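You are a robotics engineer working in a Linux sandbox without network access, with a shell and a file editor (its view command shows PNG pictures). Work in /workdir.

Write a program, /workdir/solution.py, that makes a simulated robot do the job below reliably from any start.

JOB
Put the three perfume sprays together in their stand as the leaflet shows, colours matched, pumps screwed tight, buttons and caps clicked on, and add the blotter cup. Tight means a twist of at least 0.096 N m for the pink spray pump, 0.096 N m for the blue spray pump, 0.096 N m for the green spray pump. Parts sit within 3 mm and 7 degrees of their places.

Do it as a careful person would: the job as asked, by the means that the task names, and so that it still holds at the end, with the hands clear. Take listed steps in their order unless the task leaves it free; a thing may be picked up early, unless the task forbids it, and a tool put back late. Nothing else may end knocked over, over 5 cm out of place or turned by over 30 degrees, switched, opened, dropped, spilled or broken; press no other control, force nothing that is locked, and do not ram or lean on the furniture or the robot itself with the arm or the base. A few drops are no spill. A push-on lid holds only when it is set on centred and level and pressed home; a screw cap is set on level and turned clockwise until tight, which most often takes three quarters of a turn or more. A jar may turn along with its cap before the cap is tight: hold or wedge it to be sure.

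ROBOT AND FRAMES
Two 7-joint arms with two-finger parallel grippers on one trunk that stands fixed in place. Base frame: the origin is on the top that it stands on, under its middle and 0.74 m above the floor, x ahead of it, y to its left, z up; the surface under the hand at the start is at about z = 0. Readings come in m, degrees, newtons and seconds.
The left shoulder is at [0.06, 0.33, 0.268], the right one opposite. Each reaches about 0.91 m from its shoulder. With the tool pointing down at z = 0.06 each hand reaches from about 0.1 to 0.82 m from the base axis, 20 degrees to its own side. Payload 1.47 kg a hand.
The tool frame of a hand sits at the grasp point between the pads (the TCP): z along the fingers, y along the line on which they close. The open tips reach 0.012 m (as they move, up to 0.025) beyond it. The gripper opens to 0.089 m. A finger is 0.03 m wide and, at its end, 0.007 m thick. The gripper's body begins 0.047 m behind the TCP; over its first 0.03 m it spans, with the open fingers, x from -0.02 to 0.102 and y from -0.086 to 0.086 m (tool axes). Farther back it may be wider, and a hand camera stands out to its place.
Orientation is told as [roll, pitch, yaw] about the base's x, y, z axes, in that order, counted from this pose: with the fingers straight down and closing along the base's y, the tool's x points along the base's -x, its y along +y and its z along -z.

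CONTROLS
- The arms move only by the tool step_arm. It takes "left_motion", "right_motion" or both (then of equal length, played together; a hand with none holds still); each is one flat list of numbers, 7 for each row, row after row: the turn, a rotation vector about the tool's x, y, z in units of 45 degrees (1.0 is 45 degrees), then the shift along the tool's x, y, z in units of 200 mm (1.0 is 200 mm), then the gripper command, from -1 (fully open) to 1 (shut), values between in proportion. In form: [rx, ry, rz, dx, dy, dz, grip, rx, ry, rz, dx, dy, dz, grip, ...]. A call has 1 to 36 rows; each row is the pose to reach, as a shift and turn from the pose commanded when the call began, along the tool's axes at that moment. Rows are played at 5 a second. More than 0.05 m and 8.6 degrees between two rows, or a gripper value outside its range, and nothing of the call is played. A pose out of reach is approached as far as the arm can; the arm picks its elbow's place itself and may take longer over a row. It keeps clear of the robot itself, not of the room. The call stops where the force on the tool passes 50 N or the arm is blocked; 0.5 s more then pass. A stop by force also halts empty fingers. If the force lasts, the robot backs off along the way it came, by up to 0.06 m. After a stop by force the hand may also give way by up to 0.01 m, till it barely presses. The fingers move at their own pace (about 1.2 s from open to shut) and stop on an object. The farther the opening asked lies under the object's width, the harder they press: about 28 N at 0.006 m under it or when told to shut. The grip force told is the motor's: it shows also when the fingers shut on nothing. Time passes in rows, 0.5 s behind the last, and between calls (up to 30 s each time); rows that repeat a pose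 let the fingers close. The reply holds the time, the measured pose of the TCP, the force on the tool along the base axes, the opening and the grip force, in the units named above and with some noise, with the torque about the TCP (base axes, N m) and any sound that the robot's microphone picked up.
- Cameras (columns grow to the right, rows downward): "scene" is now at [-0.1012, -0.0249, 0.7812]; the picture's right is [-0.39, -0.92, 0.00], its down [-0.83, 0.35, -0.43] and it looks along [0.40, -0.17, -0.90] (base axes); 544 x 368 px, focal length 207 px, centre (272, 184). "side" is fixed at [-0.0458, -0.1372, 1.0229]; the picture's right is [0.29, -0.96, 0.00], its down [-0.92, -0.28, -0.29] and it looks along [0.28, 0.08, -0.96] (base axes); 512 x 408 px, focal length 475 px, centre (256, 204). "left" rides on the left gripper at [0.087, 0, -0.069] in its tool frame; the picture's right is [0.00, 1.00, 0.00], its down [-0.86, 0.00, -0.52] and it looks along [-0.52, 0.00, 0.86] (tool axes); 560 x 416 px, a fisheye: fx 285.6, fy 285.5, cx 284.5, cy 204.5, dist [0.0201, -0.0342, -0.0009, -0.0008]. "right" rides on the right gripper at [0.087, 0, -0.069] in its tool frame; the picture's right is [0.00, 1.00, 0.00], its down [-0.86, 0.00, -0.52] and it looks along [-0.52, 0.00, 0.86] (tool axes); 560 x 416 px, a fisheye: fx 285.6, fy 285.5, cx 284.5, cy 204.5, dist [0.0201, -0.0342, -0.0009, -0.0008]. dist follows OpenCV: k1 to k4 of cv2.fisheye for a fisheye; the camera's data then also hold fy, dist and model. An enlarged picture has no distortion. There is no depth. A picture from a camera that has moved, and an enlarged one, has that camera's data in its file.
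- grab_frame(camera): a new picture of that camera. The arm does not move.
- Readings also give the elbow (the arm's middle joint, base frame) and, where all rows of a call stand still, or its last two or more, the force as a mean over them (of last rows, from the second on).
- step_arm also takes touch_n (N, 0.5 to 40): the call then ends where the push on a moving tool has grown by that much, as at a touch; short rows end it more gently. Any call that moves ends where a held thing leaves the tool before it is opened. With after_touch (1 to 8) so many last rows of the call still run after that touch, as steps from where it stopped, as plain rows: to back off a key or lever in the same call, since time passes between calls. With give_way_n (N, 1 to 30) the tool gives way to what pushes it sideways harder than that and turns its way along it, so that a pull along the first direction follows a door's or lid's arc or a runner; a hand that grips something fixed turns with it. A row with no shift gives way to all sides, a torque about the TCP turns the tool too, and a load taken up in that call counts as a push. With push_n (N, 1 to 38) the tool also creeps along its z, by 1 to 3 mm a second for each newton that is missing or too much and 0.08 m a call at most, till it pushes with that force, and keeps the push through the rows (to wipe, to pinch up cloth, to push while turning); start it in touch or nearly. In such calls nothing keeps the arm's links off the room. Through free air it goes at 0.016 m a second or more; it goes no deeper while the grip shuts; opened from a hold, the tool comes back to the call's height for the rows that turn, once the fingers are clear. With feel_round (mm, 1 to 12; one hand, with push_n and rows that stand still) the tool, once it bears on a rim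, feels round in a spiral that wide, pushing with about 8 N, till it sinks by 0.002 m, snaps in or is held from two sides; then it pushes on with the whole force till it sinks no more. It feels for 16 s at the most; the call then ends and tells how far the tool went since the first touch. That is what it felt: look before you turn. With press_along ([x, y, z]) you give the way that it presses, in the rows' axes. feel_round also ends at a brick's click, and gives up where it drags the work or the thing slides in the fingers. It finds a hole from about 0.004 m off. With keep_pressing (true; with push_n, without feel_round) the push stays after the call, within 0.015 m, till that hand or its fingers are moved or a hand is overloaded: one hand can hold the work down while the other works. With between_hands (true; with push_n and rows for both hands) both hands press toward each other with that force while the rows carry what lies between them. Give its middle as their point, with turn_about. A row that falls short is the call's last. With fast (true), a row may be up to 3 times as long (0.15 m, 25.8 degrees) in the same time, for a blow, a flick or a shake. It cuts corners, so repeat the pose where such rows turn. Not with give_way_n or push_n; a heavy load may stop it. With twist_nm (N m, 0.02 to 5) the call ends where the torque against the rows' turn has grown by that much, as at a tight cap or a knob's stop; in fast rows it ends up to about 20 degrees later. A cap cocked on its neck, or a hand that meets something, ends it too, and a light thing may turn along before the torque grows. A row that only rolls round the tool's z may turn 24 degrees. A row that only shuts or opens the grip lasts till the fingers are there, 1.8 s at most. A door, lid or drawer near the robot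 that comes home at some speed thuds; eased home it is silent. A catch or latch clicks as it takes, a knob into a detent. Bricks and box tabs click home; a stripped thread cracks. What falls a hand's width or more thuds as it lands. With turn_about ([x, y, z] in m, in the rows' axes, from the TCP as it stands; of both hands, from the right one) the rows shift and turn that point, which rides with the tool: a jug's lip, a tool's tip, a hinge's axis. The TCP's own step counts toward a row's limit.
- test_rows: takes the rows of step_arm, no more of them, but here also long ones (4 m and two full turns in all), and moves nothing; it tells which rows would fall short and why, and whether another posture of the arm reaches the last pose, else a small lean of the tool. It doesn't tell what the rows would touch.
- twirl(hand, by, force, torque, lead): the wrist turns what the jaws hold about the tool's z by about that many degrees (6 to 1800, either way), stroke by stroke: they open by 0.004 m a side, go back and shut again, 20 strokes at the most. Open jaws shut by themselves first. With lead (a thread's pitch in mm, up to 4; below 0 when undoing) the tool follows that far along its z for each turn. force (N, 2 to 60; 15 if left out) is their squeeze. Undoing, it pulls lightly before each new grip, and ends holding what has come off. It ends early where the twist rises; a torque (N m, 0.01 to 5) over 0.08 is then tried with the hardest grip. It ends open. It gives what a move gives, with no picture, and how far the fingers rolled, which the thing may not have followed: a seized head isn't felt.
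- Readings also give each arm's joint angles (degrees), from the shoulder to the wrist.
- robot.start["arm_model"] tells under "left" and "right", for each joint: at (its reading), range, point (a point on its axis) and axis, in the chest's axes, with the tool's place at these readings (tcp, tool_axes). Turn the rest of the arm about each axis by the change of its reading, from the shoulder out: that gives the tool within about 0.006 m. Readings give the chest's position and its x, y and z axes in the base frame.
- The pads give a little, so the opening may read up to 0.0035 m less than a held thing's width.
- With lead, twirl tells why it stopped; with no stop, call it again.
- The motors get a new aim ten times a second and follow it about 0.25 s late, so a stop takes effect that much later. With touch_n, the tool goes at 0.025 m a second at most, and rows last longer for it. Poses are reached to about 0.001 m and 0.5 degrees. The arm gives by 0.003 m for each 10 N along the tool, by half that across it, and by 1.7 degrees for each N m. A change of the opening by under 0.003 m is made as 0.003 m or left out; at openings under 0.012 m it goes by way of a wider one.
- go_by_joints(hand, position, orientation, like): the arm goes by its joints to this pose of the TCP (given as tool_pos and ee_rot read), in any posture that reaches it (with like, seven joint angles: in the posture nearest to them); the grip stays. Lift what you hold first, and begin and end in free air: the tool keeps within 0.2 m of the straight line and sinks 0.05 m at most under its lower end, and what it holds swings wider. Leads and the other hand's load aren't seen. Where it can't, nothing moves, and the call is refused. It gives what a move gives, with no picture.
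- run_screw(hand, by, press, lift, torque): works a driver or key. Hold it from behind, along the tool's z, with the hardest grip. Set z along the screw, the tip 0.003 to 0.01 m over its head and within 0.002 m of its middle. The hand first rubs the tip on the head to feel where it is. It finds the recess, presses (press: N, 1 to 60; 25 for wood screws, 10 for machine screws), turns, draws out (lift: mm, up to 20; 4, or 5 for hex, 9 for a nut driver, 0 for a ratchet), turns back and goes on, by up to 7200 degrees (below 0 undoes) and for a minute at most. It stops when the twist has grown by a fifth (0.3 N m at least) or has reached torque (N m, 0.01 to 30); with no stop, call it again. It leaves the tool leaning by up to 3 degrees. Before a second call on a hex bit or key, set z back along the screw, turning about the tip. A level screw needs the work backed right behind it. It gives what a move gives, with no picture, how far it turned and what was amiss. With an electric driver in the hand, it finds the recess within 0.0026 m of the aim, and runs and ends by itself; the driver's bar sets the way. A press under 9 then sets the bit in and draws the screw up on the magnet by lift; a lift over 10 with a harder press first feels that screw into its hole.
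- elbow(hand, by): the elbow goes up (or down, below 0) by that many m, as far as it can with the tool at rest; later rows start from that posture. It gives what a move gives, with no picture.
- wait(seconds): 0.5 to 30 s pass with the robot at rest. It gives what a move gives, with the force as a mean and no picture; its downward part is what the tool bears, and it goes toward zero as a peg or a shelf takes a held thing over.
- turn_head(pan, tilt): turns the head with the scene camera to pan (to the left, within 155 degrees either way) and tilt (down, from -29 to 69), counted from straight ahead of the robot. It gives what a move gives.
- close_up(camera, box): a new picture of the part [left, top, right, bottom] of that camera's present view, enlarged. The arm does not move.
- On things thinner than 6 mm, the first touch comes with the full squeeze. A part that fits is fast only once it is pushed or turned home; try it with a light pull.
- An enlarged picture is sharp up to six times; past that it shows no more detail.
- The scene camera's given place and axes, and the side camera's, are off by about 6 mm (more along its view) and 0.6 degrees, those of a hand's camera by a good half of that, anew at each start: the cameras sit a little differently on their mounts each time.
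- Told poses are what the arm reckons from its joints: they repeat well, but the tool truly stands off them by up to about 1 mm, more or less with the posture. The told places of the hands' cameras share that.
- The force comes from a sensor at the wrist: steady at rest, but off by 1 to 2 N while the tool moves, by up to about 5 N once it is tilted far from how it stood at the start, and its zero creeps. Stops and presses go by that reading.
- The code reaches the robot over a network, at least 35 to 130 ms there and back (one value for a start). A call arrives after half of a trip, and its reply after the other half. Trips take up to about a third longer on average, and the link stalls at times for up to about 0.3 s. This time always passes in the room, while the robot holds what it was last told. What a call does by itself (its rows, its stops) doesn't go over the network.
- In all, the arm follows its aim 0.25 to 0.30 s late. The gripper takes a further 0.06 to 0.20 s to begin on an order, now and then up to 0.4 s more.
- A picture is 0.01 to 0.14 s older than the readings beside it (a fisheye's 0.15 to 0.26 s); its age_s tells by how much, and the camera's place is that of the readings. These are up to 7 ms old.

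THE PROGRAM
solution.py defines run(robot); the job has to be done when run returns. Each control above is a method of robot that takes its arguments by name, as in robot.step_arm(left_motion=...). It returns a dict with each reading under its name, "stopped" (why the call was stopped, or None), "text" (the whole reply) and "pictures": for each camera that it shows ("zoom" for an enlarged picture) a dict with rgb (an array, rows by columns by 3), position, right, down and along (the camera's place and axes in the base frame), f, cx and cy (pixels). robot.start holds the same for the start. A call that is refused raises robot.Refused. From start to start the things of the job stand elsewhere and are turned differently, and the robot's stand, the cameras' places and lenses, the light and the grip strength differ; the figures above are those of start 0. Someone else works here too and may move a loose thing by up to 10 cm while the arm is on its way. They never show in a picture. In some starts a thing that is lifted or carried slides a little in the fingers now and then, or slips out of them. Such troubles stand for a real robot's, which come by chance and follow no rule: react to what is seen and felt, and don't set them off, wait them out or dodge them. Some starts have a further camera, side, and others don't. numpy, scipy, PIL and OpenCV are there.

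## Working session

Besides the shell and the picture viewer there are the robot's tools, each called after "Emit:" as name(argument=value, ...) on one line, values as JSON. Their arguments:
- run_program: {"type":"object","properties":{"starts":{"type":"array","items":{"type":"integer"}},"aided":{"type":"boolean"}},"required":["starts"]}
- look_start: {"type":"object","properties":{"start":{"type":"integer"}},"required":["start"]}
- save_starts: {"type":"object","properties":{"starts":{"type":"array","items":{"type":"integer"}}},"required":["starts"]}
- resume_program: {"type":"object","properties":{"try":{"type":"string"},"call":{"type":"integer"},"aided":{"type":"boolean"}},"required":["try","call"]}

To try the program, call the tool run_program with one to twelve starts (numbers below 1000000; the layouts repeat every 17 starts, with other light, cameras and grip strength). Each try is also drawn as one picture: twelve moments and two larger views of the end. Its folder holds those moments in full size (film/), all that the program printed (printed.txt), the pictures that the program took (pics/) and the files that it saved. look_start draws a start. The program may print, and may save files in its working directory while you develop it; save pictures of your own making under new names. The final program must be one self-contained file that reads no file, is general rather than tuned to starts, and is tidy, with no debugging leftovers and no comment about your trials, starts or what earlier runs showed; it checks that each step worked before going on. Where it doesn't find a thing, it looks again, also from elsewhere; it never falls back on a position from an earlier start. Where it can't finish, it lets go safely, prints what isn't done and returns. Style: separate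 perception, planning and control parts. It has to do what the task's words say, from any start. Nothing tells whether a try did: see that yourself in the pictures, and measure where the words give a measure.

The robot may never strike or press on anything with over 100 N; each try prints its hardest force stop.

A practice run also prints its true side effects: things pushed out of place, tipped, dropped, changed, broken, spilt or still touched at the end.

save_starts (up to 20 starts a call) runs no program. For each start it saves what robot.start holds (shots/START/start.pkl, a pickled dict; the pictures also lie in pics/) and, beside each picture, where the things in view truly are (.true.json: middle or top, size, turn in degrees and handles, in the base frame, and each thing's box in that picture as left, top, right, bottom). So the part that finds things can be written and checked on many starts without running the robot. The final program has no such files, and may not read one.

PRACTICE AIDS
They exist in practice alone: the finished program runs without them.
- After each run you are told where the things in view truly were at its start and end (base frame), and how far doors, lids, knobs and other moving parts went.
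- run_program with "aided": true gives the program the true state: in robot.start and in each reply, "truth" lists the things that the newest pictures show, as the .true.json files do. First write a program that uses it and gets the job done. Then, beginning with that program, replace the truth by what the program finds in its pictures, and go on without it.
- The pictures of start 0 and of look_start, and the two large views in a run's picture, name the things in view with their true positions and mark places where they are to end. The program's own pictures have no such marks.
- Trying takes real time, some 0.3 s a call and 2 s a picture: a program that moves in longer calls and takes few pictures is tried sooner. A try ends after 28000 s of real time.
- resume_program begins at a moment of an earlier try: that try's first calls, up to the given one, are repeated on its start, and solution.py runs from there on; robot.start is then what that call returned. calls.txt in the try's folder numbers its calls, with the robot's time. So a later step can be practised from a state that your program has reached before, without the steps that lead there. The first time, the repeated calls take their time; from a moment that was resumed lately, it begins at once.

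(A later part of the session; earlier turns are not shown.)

Emit:
run_program(starts=[400,401,402,403,404,405,406,407,408,409])

```text
start 400: the program ran to its end; ended at 1710 s after 961 calls; force stops 0; side effects: none; picture: runs/066_start400/film.png
truly, at the start (base frame, m): marble perfume stand middle [0.306, -0.109, 0.014], turned -84.0 degrees; pink perfume bottle middle [0.426, -0.096, 0.031], turned 60.0 degrees; blue perfume bottle middle [0.324, 0.08, 0.031], turned 57.0 degrees; green perfume bottle middle [0.22, -0.106, 0.031], turned -89.0 degrees; blotter cup middle [0.186, -0.343, 0.042], turned -33.0 degrees; pink spray pump middle [0.31, -0.467, 0.012], turned 127.0 degrees; pink spray button middle [0.396, 0.031, 0.007], turned 137.0 degrees; pink spray cap middle [0.223, 0.06, 0.014], turned -52.0 degrees; blue spray pump middle [0.243, -0.171, 0.012], turned -32.0 degrees; blue spray button middle [0.258, 0.165, 0.007], turned -103.0 degrees; blue spray cap middle [0.373, 0.211, 0.014], turned -148.0 degrees; green spray pump middle [0.41, -0.261, 0.012], turned 107.0 degrees; green spray button middle [0.424, -0.185, 0.007], turned 7.0 degrees; green spray cap middle [0.311, 0.187, 0.014], turned -63.0 degrees; pump holder middle [0.32, -0.29, 0.025], turned -90.0 degrees; perfume spray leaflet middle [0.597, -0.153, 0.133], turned -91.0 degrees
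truly, at the end (base frame, m): marble perfume stand middle [0.306, -0.109, 0.014], turned -84.0 degrees; pink perfume bottle middle [0.297, -0.016, 0.043], turned 96.0 degrees; blue perfume bottle middle [0.303, -0.078, 0.043], turned 96.0 degrees; green perfume bottle middle [0.31, -0.139, 0.043], turned -84.0 degrees; blotter cup middle [0.315, -0.202, 0.054], turned -169.0 degrees; pink spray pump middle [0.297, -0.016, 0.062], turned 95.0 degrees; pink spray button middle [0.297, -0.016, 0.092], turned 128.0 degrees; pink spray cap middle [0.297, -0.016, 0.091], turned -61.0 degrees; blue spray pump middle [0.303, -0.078, 0.062], turned 28.0 degrees; blue spray button middle [0.303, -0.078, 0.092], turned -123.0 degrees; blue spray cap middle [0.303, -0.078, 0.091], turned -152.0 degrees; green spray pump middle [0.31, -0.139, 0.062], turned -8.0 degrees; green spray button middle [0.31, -0.139, 0.092], turned 13.0 degrees; green spray cap middle [0.31, -0.139, 0.091], turned -92.0 degrees; stepped side middle [0.215, 0.67, 0.083], turned -90.0 degrees; stepped side middle [0.215, 0.625, 0.083], turned -90.0 degrees
Trouble: the left arm fell short of a pose (no stop was told).
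Trouble: the left arm fell short of a pose (no stop was told).
All parts are fitted.

start 401: the program ran to its end; ended at 1410 s after 835 calls; force stops 0; side effects: none; picture: runs/066_start401/film.png
truly, at the start (base frame, m): marble perfume stand middle [0.314, -0.054, 0.014], turned 11.0 degrees; pink perfume bottle middle [0.182, 0.234, 0.031], turned 88.0 degrees; blue perfume bottle middle [0.372, 0.114, 0.031], turned -65.0 degrees; green perfume bottle middle [0.384, 0.191, 0.031], turned 91.0 degrees; blotter cup middle [0.145, -0.194, 0.042], turned 73.0 degrees; pink spray pump middle [0.211, -0.449, 0.012], turned -41.0 degrees; pink spray button middle [0.118, -0.066, 0.007], turned -55.0 degrees; pink spray cap middle [0.409, 0.044, 0.014], turned -124.0 degrees; blue spray pump middle [0.41, -0.181, 0.012], turned -51.0 degrees; blue spray button middle [0.148, 0.121, 0.007], turned -100.0 degrees; blue spray cap middle [0.212, -0.225, 0.014], turned 16.0 degrees; green spray pump middle [0.345, -0.267, 0.012], turned -11.0 degrees; green spray button middle [0.256, -0.223, 0.007], turned -84.0 degrees; green spray cap middle [0.141, -0.025, 0.014], turned -50.0 degrees; perfume spray leaflet middle [0.59, -0.078, 0.133], turned -91.0 degrees; pump holder middle [0.244, -0.333, 0.025], turned -80.0 degrees
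truly, at the end (base frame, m): marble perfume stand middle [0.314, -0.054, 0.014], turned 11.0 degrees; pink perfume bottle middle [0.222, -0.072, 0.043], turned -169.0 degrees; blue perfume bottle middle [0.283, -0.06, 0.043], turned -169.0 degrees; green perfume bottle middle [0.344, -0.048, 0.043], turned 11.0 degrees; blotter cup middle [0.405, -0.035, 0.054], turned 165.0 degrees; pink spray pump middle [0.222, -0.072, 0.062], turned 52.0 degrees; pink spray button middle [0.222, -0.072, 0.092], turned 42.0 degrees; pink spray cap middle [0.222, -0.072, 0.091], turned -117.0 degrees; blue spray pump middle [0.283, -0.06, 0.062], turned 50.0 degrees; blue spray button middle [0.283, -0.06, 0.092], turned -129.0 degrees; blue spray cap middle [0.283, -0.06, 0.091], turned 12.0 degrees; green spray pump middle [0.344, -0.048, 0.062], turned 101.0 degrees; green spray button middle [0.344, -0.048, 0.092], turned -103.0 degrees; green spray cap middle [0.344, -0.048, 0.091], turned -14.0 degrees; stepped side middle [0.215, 0.62, 0.083], turned -90.0 degrees; stepped side middle [0.215, 0.575, 0.083], turned -90.0 degrees
Trouble: the pink pump is 6 mm and 0 degrees off where it was.
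All parts are fitted.

start 402: the program ran to its end; ended at 1582 s after 937 calls; force stops 0; side effects: none; picture: runs/066_start402/film.png
truly, at the start (base frame, m): marble perfume stand middle [0.329, -0.069, 0.014], turned -92.0 degrees; pink perfume bottle middle [0.18, -0.107, 0.031], turned -69.0 degrees; blue perfume bottle middle [0.319, 0.113, 0.031], turned -82.0 degrees; green perfume bottle middle [0.276, 0.237, 0.031], turned -86.0 degrees; blotter cup middle [0.457, -0.207, 0.042], turned -18.0 degrees; pink spray pump middle [0.417, -0.135, 0.012], turned 60.0 degrees; pink spray button middle [0.261, -0.005, 0.007], turned 149.0 degrees; pink spray cap middle [0.164, 0.04, 0.014], turned -47.0 degrees; blue spray pump middle [0.195, -0.362, 0.012], turned -70.0 degrees; blue spray button middle [0.125, -0.229, 0.007], turned 144.0 degrees; blue spray cap middle [0.139, 0.096, 0.014], turned -164.0 degrees; green spray pump middle [0.252, -0.127, 0.012], turned 172.0 degrees; green spray button middle [0.102, -0.12, 0.007], turned 10.0 degrees; green spray cap middle [0.481, 0.145, 0.014], turned 92.0 degrees; pump holder middle [0.32, -0.29, 0.025], turned -90.0 degrees; perfume spray leaflet middle [0.614, -0.13, 0.133], turned -92.0 degrees
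truly, at the end (base frame, m): marble perfume stand middle [0.329, -0.069, 0.014], turned -92.0 degrees; pink perfume bottle middle [0.332, 0.024, 0.043], turned -92.0 degrees; blue perfume bottle middle [0.331, -0.038, 0.043], turned -92.0 degrees; green perfume bottle middle [0.329, -0.1, 0.043], turned -92.0 degrees; blotter cup middle [0.327, -0.163, 0.054], turned 62.0 degrees; pink spray pump middle [0.332, 0.024, 0.062], turned 120.0 degrees; pink spray button middle [0.332, 0.024, 0.092], turned 43.0 degrees; pink spray cap middle [0.332, 0.024, 0.091], turned 124.0 degrees; blue spray pump middle [0.331, -0.038, 0.062], turned 54.0 degrees; blue spray button middle [0.331, -0.038, 0.092], turned 56.0 degrees; blue spray cap middle [0.331, -0.038, 0.091], turned 165.0 degrees; green spray pump middle [0.329, -0.1, 0.062], turned 20.0 degrees; green spray button middle [0.329, -0.1, 0.092], turned 109.0 degrees; green spray cap middle [0.329, -0.1, 0.091], turned 81.0 degrees; stepped side middle [0.215, 0.67, 0.083], turned -90.0 degrees; stepped side middle [0.215, 0.625, 0.083], turned -90.0 degrees
Trouble: the part slipped out of the right hand.
All parts are fitted.

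start 403: the program ran to its end; ended at 1419 s after 852 calls; force stops 0; side effects: none; picture: runs/066_start403/film.png
truly, at the start (base frame, m): marble perfume stand middle [0.36, -0.027, 0.014], turned -85.0 degrees; pink perfume bottle middle [0.359, 0.285, 0.031], turned -65.0 degrees; blue perfume bottle middle [0.222, 0.085, 0.031], turned -77.0 degrees; green perfume bottle middle [0.171, 0.264, 0.031], turned 129.0 degrees; blotter cup middle [0.127, -0.062, 0.042], turned 53.0 degrees; pink spray pump middle [0.28, -0.254, 0.02], turned 107.0 degrees; pink spray button middle [0.181, -0.299, 0.007], turned 167.0 degrees; pink spray cap middle [0.133, 0.129, 0.014], turned 42.0 degrees; blue spray pump middle [0.473, -0.198, 0.012], turned -169.0 degrees; blue spray button middle [0.236, -0.09, 0.007], turned -131.0 degrees; blue spray cap middle [0.342, 0.165, 0.014], turned -138.0 degrees; green spray pump middle [0.234, -0.192, 0.02], turned 4.0 degrees; green spray button middle [0.28, -0.089, 0.007], turned -42.0 degrees; green spray cap middle [0.111, 0.032, 0.014], turned 118.0 degrees; perfume spray leaflet middle [0.586, 0.027, 0.133], turned -85.0 degrees; pump holder middle [0.309, -0.214, 0.025], turned -87.0 degrees
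truly, at the end (base frame, m): marble perfume stand middle [0.36, -0.027, 0.014], turned -85.0 degrees; pink perfume bottle middle [0.352, 0.066, 0.043], turned -85.0 degrees; blue perfume bottle middle [0.357, 0.004, 0.043], turned -85.0 degrees; green perfume bottle middle [0.363, -0.057, 0.043], turned 95.0 degrees; blotter cup middle [0.368, -0.119, 0.054], turned -34.0 degrees; pink spray pump middle [0.352, 0.066, 0.062], turned 95.0 degrees; pink spray button middle [0.352, 0.066, 0.092], turned 127.0 degrees; pink spray cap middle [0.352, 0.066, 0.091], turned 7.0 degrees; blue spray pump middle [0.357, 0.004, 0.062], turned 64.0 degrees; blue spray button middle [0.357, 0.004, 0.092], turned -102.0 degrees; blue spray cap middle [0.357, 0.004, 0.091], turned -143.0 degrees; green spray pump middle [0.363, -0.057, 0.062], turned -121.0 degrees; green spray button middle [0.363, -0.057, 0.092], turned -32.0 degrees; green spray cap middle [0.363, -0.057, 0.091], turned 108.0 degrees; stepped side middle [0.215, 0.675, 0.083], turned -90.0 degrees; tester stand sign middle [0.215, 0.63, 0.039], turned -180.0 degrees
Trouble: the pink pump is 5 mm and 1 degrees off where it was.
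All parts are fitted.

start 404: the program ran to its end; ended at 1744 s after 1043 calls; force stops 0; side effects: none; picture: runs/066_start404/film.png
truly, at the start (base frame, m): marble perfume stand middle [0.325, -0.095, 0.014], turned -90.0 degrees; pink perfume bottle middle [0.32, 0.073, 0.031], turned 83.0 degrees; blue perfume bottle middle [0.216, -0.112, 0.031], turned -25.0 degrees; green perfume bottle middle [0.147, -0.141, 0.031], turned -165.0 degrees; blotter cup middle [0.201, -0.183, 0.042], turned 90.0 degrees; pink spray pump middle [0.182, -0.272, 0.012], turned -70.0 degrees; pink spray button middle [0.191, 0.149, 0.007], turned -7.0 degrees; pink spray cap middle [0.403, 0.174, 0.014], turned 61.0 degrees; blue spray pump middle [0.408, -0.034, 0.012], turned 39.0 degrees; blue spray button middle [0.088, 0.034, 0.007], turned 34.0 degrees; blue spray cap middle [0.559, 0.132, 0.014], turned 53.0 degrees; green spray pump middle [0.147, -0.046, 0.012], turned -89.0 degrees; green spray button middle [0.204, 0.003, 0.007], turned -174.0 degrees; green spray cap middle [0.082, 0.12, 0.014], turned -148.0 degrees; perfume spray leaflet middle [0.578, -0.16, 0.133], turned -97.0 degrees; pump holder middle [0.32, -0.29, 0.025], turned -90.0 degrees
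truly, at the end (base frame, m): marble perfume stand middle [0.325, -0.095, 0.014], turned -90.0 degrees; pink perfume bottle middle [0.325, -0.002, 0.043], turned 90.0 degrees; blue perfume bottle middle [0.325, -0.063, 0.043], turned -90.0 degrees; green perfume bottle middle [0.326, -0.125, 0.043], turned -90.0 degrees; blotter cup middle [0.325, -0.189, 0.054], turned 100.0 degrees; pink spray pump middle [0.325, -0.002, 0.062], turned 84.0 degrees; pink spray button middle [0.325, -0.002, 0.092], turned -129.0 degrees; pink spray cap middle [0.325, -0.002, 0.091], turned 56.0 degrees; blue spray pump middle [0.325, -0.063, 0.062], turned 19.0 degrees; blue spray cap middle [0.325, -0.063, 0.091], turned 52.0 degrees; green spray pump middle [0.326, -0.125, 0.062], turned 13.0 degrees; green spray button middle [0.326, -0.125, 0.092], turned 153.0 degrees; green spray cap middle [0.326, -0.125, 0.091], turned -118.0 degrees; stepped side middle [0.215, 0.67, 0.083], turned -90.0 degrees; stepped side middle [0.215, 0.625, 0.083], turned -90.0 degrees; tester stand sign middle [0.215, 0.58, 0.039], turned -180.0 degrees
Trouble: go_by_joints was refused: it found no way there; nothing moved.
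Trouble: go_by_joints was refused: it found no way there; nothing moved.
Trouble: go_by_joints was refused: it found no way there; nothing moved.
Trouble: the fingers have lost their grip on the pink button and caught it elsewhere.
All parts are fitted.

start 405: the program ran to its end; ended at 1456 s after 865 calls; force stops 0; side effects: none; picture: runs/066_start405/film.png
truly, at the start (base frame, m): marble perfume stand middle [0.325, 0.005, 0.014], turned -90.0 degrees; pink perfume bottle middle [0.298, 0.21, 0.031], turned -48.0 degrees; blue perfume bottle middle [0.317, 0.296, 0.031], turned 151.0 degrees; green perfume bottle middle [0.167, 0.12, 0.031], turned -139.0 degrees; blotter cup middle [0.437, -0.065, 0.042], turned 88.0 degrees; pink spray pump middle [0.224, -0.056, 0.012], turned 85.0 degrees; pink spray button middle [0.261, -0.003, 0.007], turned -175.0 degrees; pink spray cap middle [0.182, 0.221, 0.014], turned -40.0 degrees; blue spray pump middle [0.428, 0.07, 0.012], turned -108.0 degrees; blue spray button middle [0.401, 0.143, 0.007], turned 86.0 degrees; blue spray cap middle [0.44, 0.169, 0.014], turned 17.0 degrees; green spray pump middle [0.433, -0.273, 0.012], turned -174.0 degrees; green spray button middle [0.209, -0.138, 0.007], turned 25.0 degrees; green spray cap middle [0.24, 0.039, 0.014], turned 178.0 degrees; perfume spray leaflet middle [0.588, 0.06, 0.133], turned -88.0 degrees; pump holder middle [0.32, -0.19, 0.025], turned -90.0 degrees
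truly, at the end (base frame, m): marble perfume stand middle [0.325, 0.005, 0.014], turned -90.0 degrees; pink perfume bottle middle [0.325, 0.098, 0.043], turned -90.0 degrees; blue perfume bottle middle [0.325, 0.036, 0.043], turned 90.0 degrees; green perfume bottle middle [0.326, -0.026, 0.043], turned -90.0 degrees; blotter cup middle [0.326, -0.088, 0.054], turned -162.0 degrees; pink spray pump middle [0.325, 0.098, 0.062], turned -109.0 degrees; pink spray button middle [0.325, 0.098, 0.092], turned -48.0 degrees; pink spray cap middle [0.325, 0.098, 0.091], turned -69.0 degrees; blue spray pump middle [0.325, 0.036, 0.062], turned 40.0 degrees; blue spray button middle [0.325, 0.036, 0.092], turned 100.0 degrees; blue spray cap middle [0.325, 0.036, 0.091], turned -62.0 degrees; green spray pump middle [0.326, -0.026, 0.062], turned -102.0 degrees; green spray button middle [0.325, -0.026, 0.092], turned 35.0 degrees; green spray cap middle [0.326, -0.026, 0.091], turned 139.0 degrees; stepped side middle [0.215, 0.725, 0.083], turned -90.0 degrees; stepped side middle [0.215, 0.77, 0.083], turned -90.0 degrees
Trouble: the blue pump is not seen where it was.
All parts are fitted.

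start 406: the program ran to its end; ended at 1307 s after 825 calls; force stops 0; side effects: none; picture: runs/066_start406/film.png
truly, at the start (base frame, m): marble perfume stand middle [0.31, -0.01, 0.014], turned 1.0 degrees; pink perfume bottle middle [0.122, 0.193, 0.031], turned 39.0 degrees; blue perfume bottle middle [0.389, 0.279, 0.031], turned -98.0 degrees; green perfume bottle middle [0.423, 0.086, 0.031], turned 71.0 degrees; blotter cup middle [0.343, -0.279, 0.042], turned -107.0 degrees; pink spray pump middle [0.342, -0.16, 0.012], turned 114.0 degrees; pink spray button middle [0.395, -0.1, 0.007], turned 50.0 degrees; pink spray cap middle [0.321, 0.16, 0.014], turned 36.0 degrees; blue spray pump middle [0.27, -0.119, 0.012], turned 113.0 degrees; blue spray button middle [0.167, 0.196, 0.007], turned -172.0 degrees; blue spray cap middle [0.409, 0.165, 0.014], turned -128.0 degrees; green spray pump middle [0.406, -0.12, 0.012], turned -98.0 degrees; green spray button middle [0.243, 0.195, 0.007], turned 153.0 degrees; green spray cap middle [0.255, 0.099, 0.014], turned -167.0 degrees; pump holder middle [0.338, -0.204, 0.025], turned -88.0 degrees; perfume spray leaflet middle [0.59, 0.076, 0.133], turned -83.0 degrees
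truly, at the end (base frame, m): marble perfume stand middle [0.31, -0.01, 0.014], turned 1.0 degrees; pink perfume bottle middle [0.217, -0.01, 0.043], turned -179.0 degrees; blue perfume bottle middle [0.279, -0.009, 0.043], turned -179.0 degrees; green perfume bottle middle [0.341, -0.009, 0.043], turned 1.0 degrees; blotter cup middle [0.402, -0.009, 0.054], turned 163.0 degrees; pink spray pump middle [0.217, -0.01, 0.062], turned 140.0 degrees; pink spray button middle [0.217, -0.01, 0.092], turned 63.0 degrees; pink spray cap middle [0.217, -0.01, 0.091], turned 36.0 degrees; blue spray pump middle [0.279, -0.009, 0.062], turned 63.0 degrees; blue spray button middle [0.279, -0.009, 0.092], turned 169.0 degrees; blue spray cap middle [0.279, -0.009, 0.091], turned -142.0 degrees; green spray pump middle [0.341, -0.009, 0.062], turned 106.0 degrees; green spray button middle [0.341, -0.009, 0.092], turned 124.0 degrees; green spray cap middle [0.341, -0.009, 0.091], turned 174.0 degrees; stepped side middle [0.215, 0.725, 0.083], turned -90.0 degrees; stepped side middle [0.215, 0.77, 0.083], turned -90.0 degrees
All parts are fitted.

start 407: the program ran to its end; ended at 1680 s after 1013 calls; force stops 0; side effects: none; picture: runs/066_start407/film.png
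truly, at the start (base frame, m): marble perfume stand middle [0.318, 0.001, 0.014], turned -88.0 degrees; pink perfume bottle middle [0.172, 0.192, 0.031], turned -6.0 degrees; blue perfume bottle middle [0.44, 0.153, 0.031], turned -173.0 degrees; green perfume bottle middle [0.426, 0.101, 0.031], turned -42.0 degrees; blotter cup middle [0.303, -0.292, 0.042], turned 160.0 degrees; pink spray pump middle [0.325, -0.36, 0.012], turned 73.0 degrees; pink spray button middle [0.09, -0.168, 0.007], turned -151.0 degrees; pink spray cap middle [0.123, 0.021, 0.014], turned -142.0 degrees; blue spray pump middle [0.219, -0.08, 0.012], turned -6.0 degrees; blue spray button middle [0.191, 0.115, 0.007], turned -136.0 degrees; blue spray cap middle [0.205, 0.374, 0.014], turned 172.0 degrees; green spray pump middle [0.155, -0.157, 0.012], turned -80.0 degrees; green spray button middle [0.25, -0.282, 0.007], turned 109.0 degrees; green spray cap middle [0.395, 0.244, 0.014], turned -73.0 degrees; pump holder middle [0.32, -0.19, 0.025], turned -90.0 degrees; perfume spray leaflet middle [0.595, 0.017, 0.133], turned -94.0 degrees
truly, at the end (base frame, m): marble perfume stand middle [0.318, 0.001, 0.014], turned -88.0 degrees; pink perfume bottle middle [0.315, 0.094, 0.043], turned 92.0 degrees; blue perfume bottle middle [0.317, 0.033, 0.043], turned 92.0 degrees; green perfume bottle middle [0.319, -0.029, 0.043], turned -87.0 degrees; blotter cup middle [0.322, -0.092, 0.054], turned 172.0 degrees; pink spray pump middle [0.315, 0.094, 0.062], turned 42.0 degrees; pink spray button middle [0.315, 0.094, 0.093], turned 145.0 degrees; pink spray cap middle [0.315, 0.094, 0.091], turned -170.0 degrees; blue spray pump middle [0.317, 0.033, 0.062], turned 117.0 degrees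; blue spray button middle [0.317, 0.033, 0.092], turned -139.0 degrees; blue spray cap middle [0.317, 0.033, 0.091], turned 94.0 degrees; green spray pump middle [0.319, -0.029, 0.062], turned -174.0 degrees; green spray button middle [0.319, -0.029, 0.092], turned -129.0 degrees; green spray cap middle [0.319, -0.029, 0.091], turned -81.0 degrees; stepped side middle [0.215, 0.725, 0.083], turned -90.0 degrees; stepped side middle [0.215, 0.77, 0.083], turned -90.0 degrees
Trouble: the posture that the right arm took leaves it too little room.
Trouble: the blue button is not seen where it was.
All parts are fitted.

start 408: the program ran to its end; ended at 1428 s after 828 calls; force stops 0; side effects: none; picture: runs/066_start408/film.png
truly, at the start (base frame, m): marble perfume stand middle [0.264, -0.039, 0.014], turned -91.0 degrees; pink perfume bottle middle [0.17, 0.154, 0.031], turned -72.0 degrees; blue perfume bottle middle [0.189, 0.094, 0.031], turned 40.0 degrees; green perfume bottle middle [0.359, 0.218, 0.031], turned 145.0 degrees; blotter cup middle [0.155, -0.216, 0.042], turned 121.0 degrees; pink spray pump middle [0.391, -0.346, 0.012], turned 102.0 degrees; pink spray button middle [0.436, -0.032, 0.007], turned 153.0 degrees; pink spray cap middle [0.386, 0.026, 0.014], turned 84.0 degrees; blue spray pump middle [0.165, 0.019, 0.012], turned 129.0 degrees; blue spray button middle [0.186, -0.17, 0.007], turned -105.0 degrees; blue spray cap middle [0.153, 0.252, 0.014], turned 29.0 degrees; green spray pump middle [0.184, -0.286, 0.012], turned 33.0 degrees; green spray button middle [0.307, -0.391, 0.007], turned 161.0 degrees; green spray cap middle [0.454, 0.251, 0.014], turned -77.0 degrees; perfume spray leaflet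 middle [0.571, -0.009, 0.133], turned -86.0 degrees; powder brush middle [0.445, -0.467, 0.034], turned -90.0 degrees
truly, at the end (base frame, m): marble perfume stand middle [0.264, -0.039, 0.014], turned -91.0 degrees; pink perfume bottle middle [0.265, 0.054, 0.043], turned -91.0 degrees; blue perfume bottle middle [0.265, -0.008, 0.043], turned 89.0 degrees; green perfume bottle middle [0.263, -0.071, 0.043], turned 89.0 degrees; blotter cup middle [0.263, -0.132, 0.054], turned 61.0 degrees; pink spray pump middle [0.265, 0.054, 0.062], turned -156.0 degrees; pink spray button middle [0.265, 0.054, 0.092], turned -102.0 degrees; pink spray cap middle [0.265, 0.054, 0.091], turned 83.0 degrees; blue spray pump middle [0.265, -0.008, 0.062], turned -91.0 degrees; blue spray button middle [0.265, -0.008, 0.092], turned -69.0 degrees; blue spray cap middle [0.265, -0.008, 0.091], turned 113.0 degrees; green spray pump middle [0.263, -0.071, 0.062], turned -169.0 degrees; green spray button middle [0.263, -0.071, 0.092], turned -179.0 degrees; green spray cap middle [0.263, -0.071, 0.091], turned -128.0 degrees; stepped side middle [0.215, 0.675, 0.083], turned -90.0 degrees; stepped side middle [0.215, 0.72, 0.083], turned -90.0 degrees
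Trouble: the posture that the right arm took leaves it too little room.
All parts are fitted.

start 409: the program ran to its end; ended at 1402 s after 861 calls; force stops 0; side effects: none; picture: runs/066_start409/film.png
truly, at the start (base frame, m): marble perfume stand middle [0.325, -0.145, 0.014], turned -90.0 degrees; pink perfume bottle middle [0.424, -0.275, 0.031], turned -89.0 degrees; blue perfume bottle middle [0.413, -0.161, 0.031], turned -125.0 degrees; green perfume bottle middle [0.237, -0.029, 0.031], turned -108.0 degrees; blotter cup middle [0.186, -0.393, 0.042], turned -177.0 degrees; pink spray pump middle [0.229, -0.276, 0.012], turned -7.0 degrees; pink spray button middle [0.206, 0.053, 0.007], turned 24.0 degrees; pink spray cap middle [0.359, 0.091, 0.014], turned 67.0 degrees; blue spray pump middle [0.258, -0.204, 0.012], turned 111.0 degrees; blue spray button middle [0.165, -0.252, 0.007], turned 133.0 degrees; blue spray cap middle [0.156, 0.007, 0.014], turned -74.0 degrees; green spray pump middle [0.177, -0.081, 0.012], turned 56.0 degrees; green spray button middle [0.156, 0.076, 0.007], turned 98.0 degrees; green spray cap middle [0.357, 0.212, 0.014], turned -6.0 degrees; perfume spray leaflet middle [0.604, -0.04, 0.133], turned -93.0 degrees; pump holder middle [0.32, -0.34, 0.025], turned -90.0 degrees
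truly, at the end (base frame, m): marble perfume stand middle [0.325, -0.145, 0.014], turned -90.0 degrees; pink perfume bottle middle [0.326, -0.051, 0.043], turned -90.0 degrees; blue perfume bottle middle [0.326, -0.114, 0.043], turned -90.0 degrees; green perfume bottle middle [0.325, -0.176, 0.043], turned -89.0 degrees; blotter cup middle [0.325, -0.238, 0.054], turned 178.0 degrees; pink spray pump middle [0.326, -0.051, 0.062], turned 123.0 degrees; pink spray button middle [0.326, -0.051, 0.092], turned 9.0 degrees; pink spray cap middle [0.326, -0.051, 0.091], turned 56.0 degrees; blue spray pump middle [0.326, -0.114, 0.062], turned 171.0 degrees; blue spray button middle [0.326, -0.114, 0.092], turned 63.0 degrees; blue spray cap middle [0.326, -0.114, 0.091], turned -99.0 degrees; green spray pump middle [0.325, -0.176, 0.062], turned 166.0 degrees; green spray button middle [0.325, -0.176, 0.092], turned 53.0 degrees; green spray cap middle [0.325, -0.176, 0.091], turned -41.0 degrees; stepped side middle [0.215, 0.62, 0.083], turned -90.0 degrees; stepped side middle [0.215, 0.575, 0.083], turned -90.0 degrees
Trouble: the pink button is not seen where it was.
All parts are fitted.
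```

```bash
cd /workdir; cmp solution.py dev/solution_066.py && echo same; wc -l solution.py; ls runs | tail -12; ls runs/066_start404; awk 'length>130{print FILENAME": "FNR": "length}' solution.py
```

```text
same
2504 solution.py
064_start327
065_start327
066_start400
066_start401
066_start402
066_start403
066_start404
066_start405
066_start406
066_start407
066_start408
066_start409
calls.txt
film
film.png
pics
printed.txt
solution.py
solution.py: 1602: 134
```

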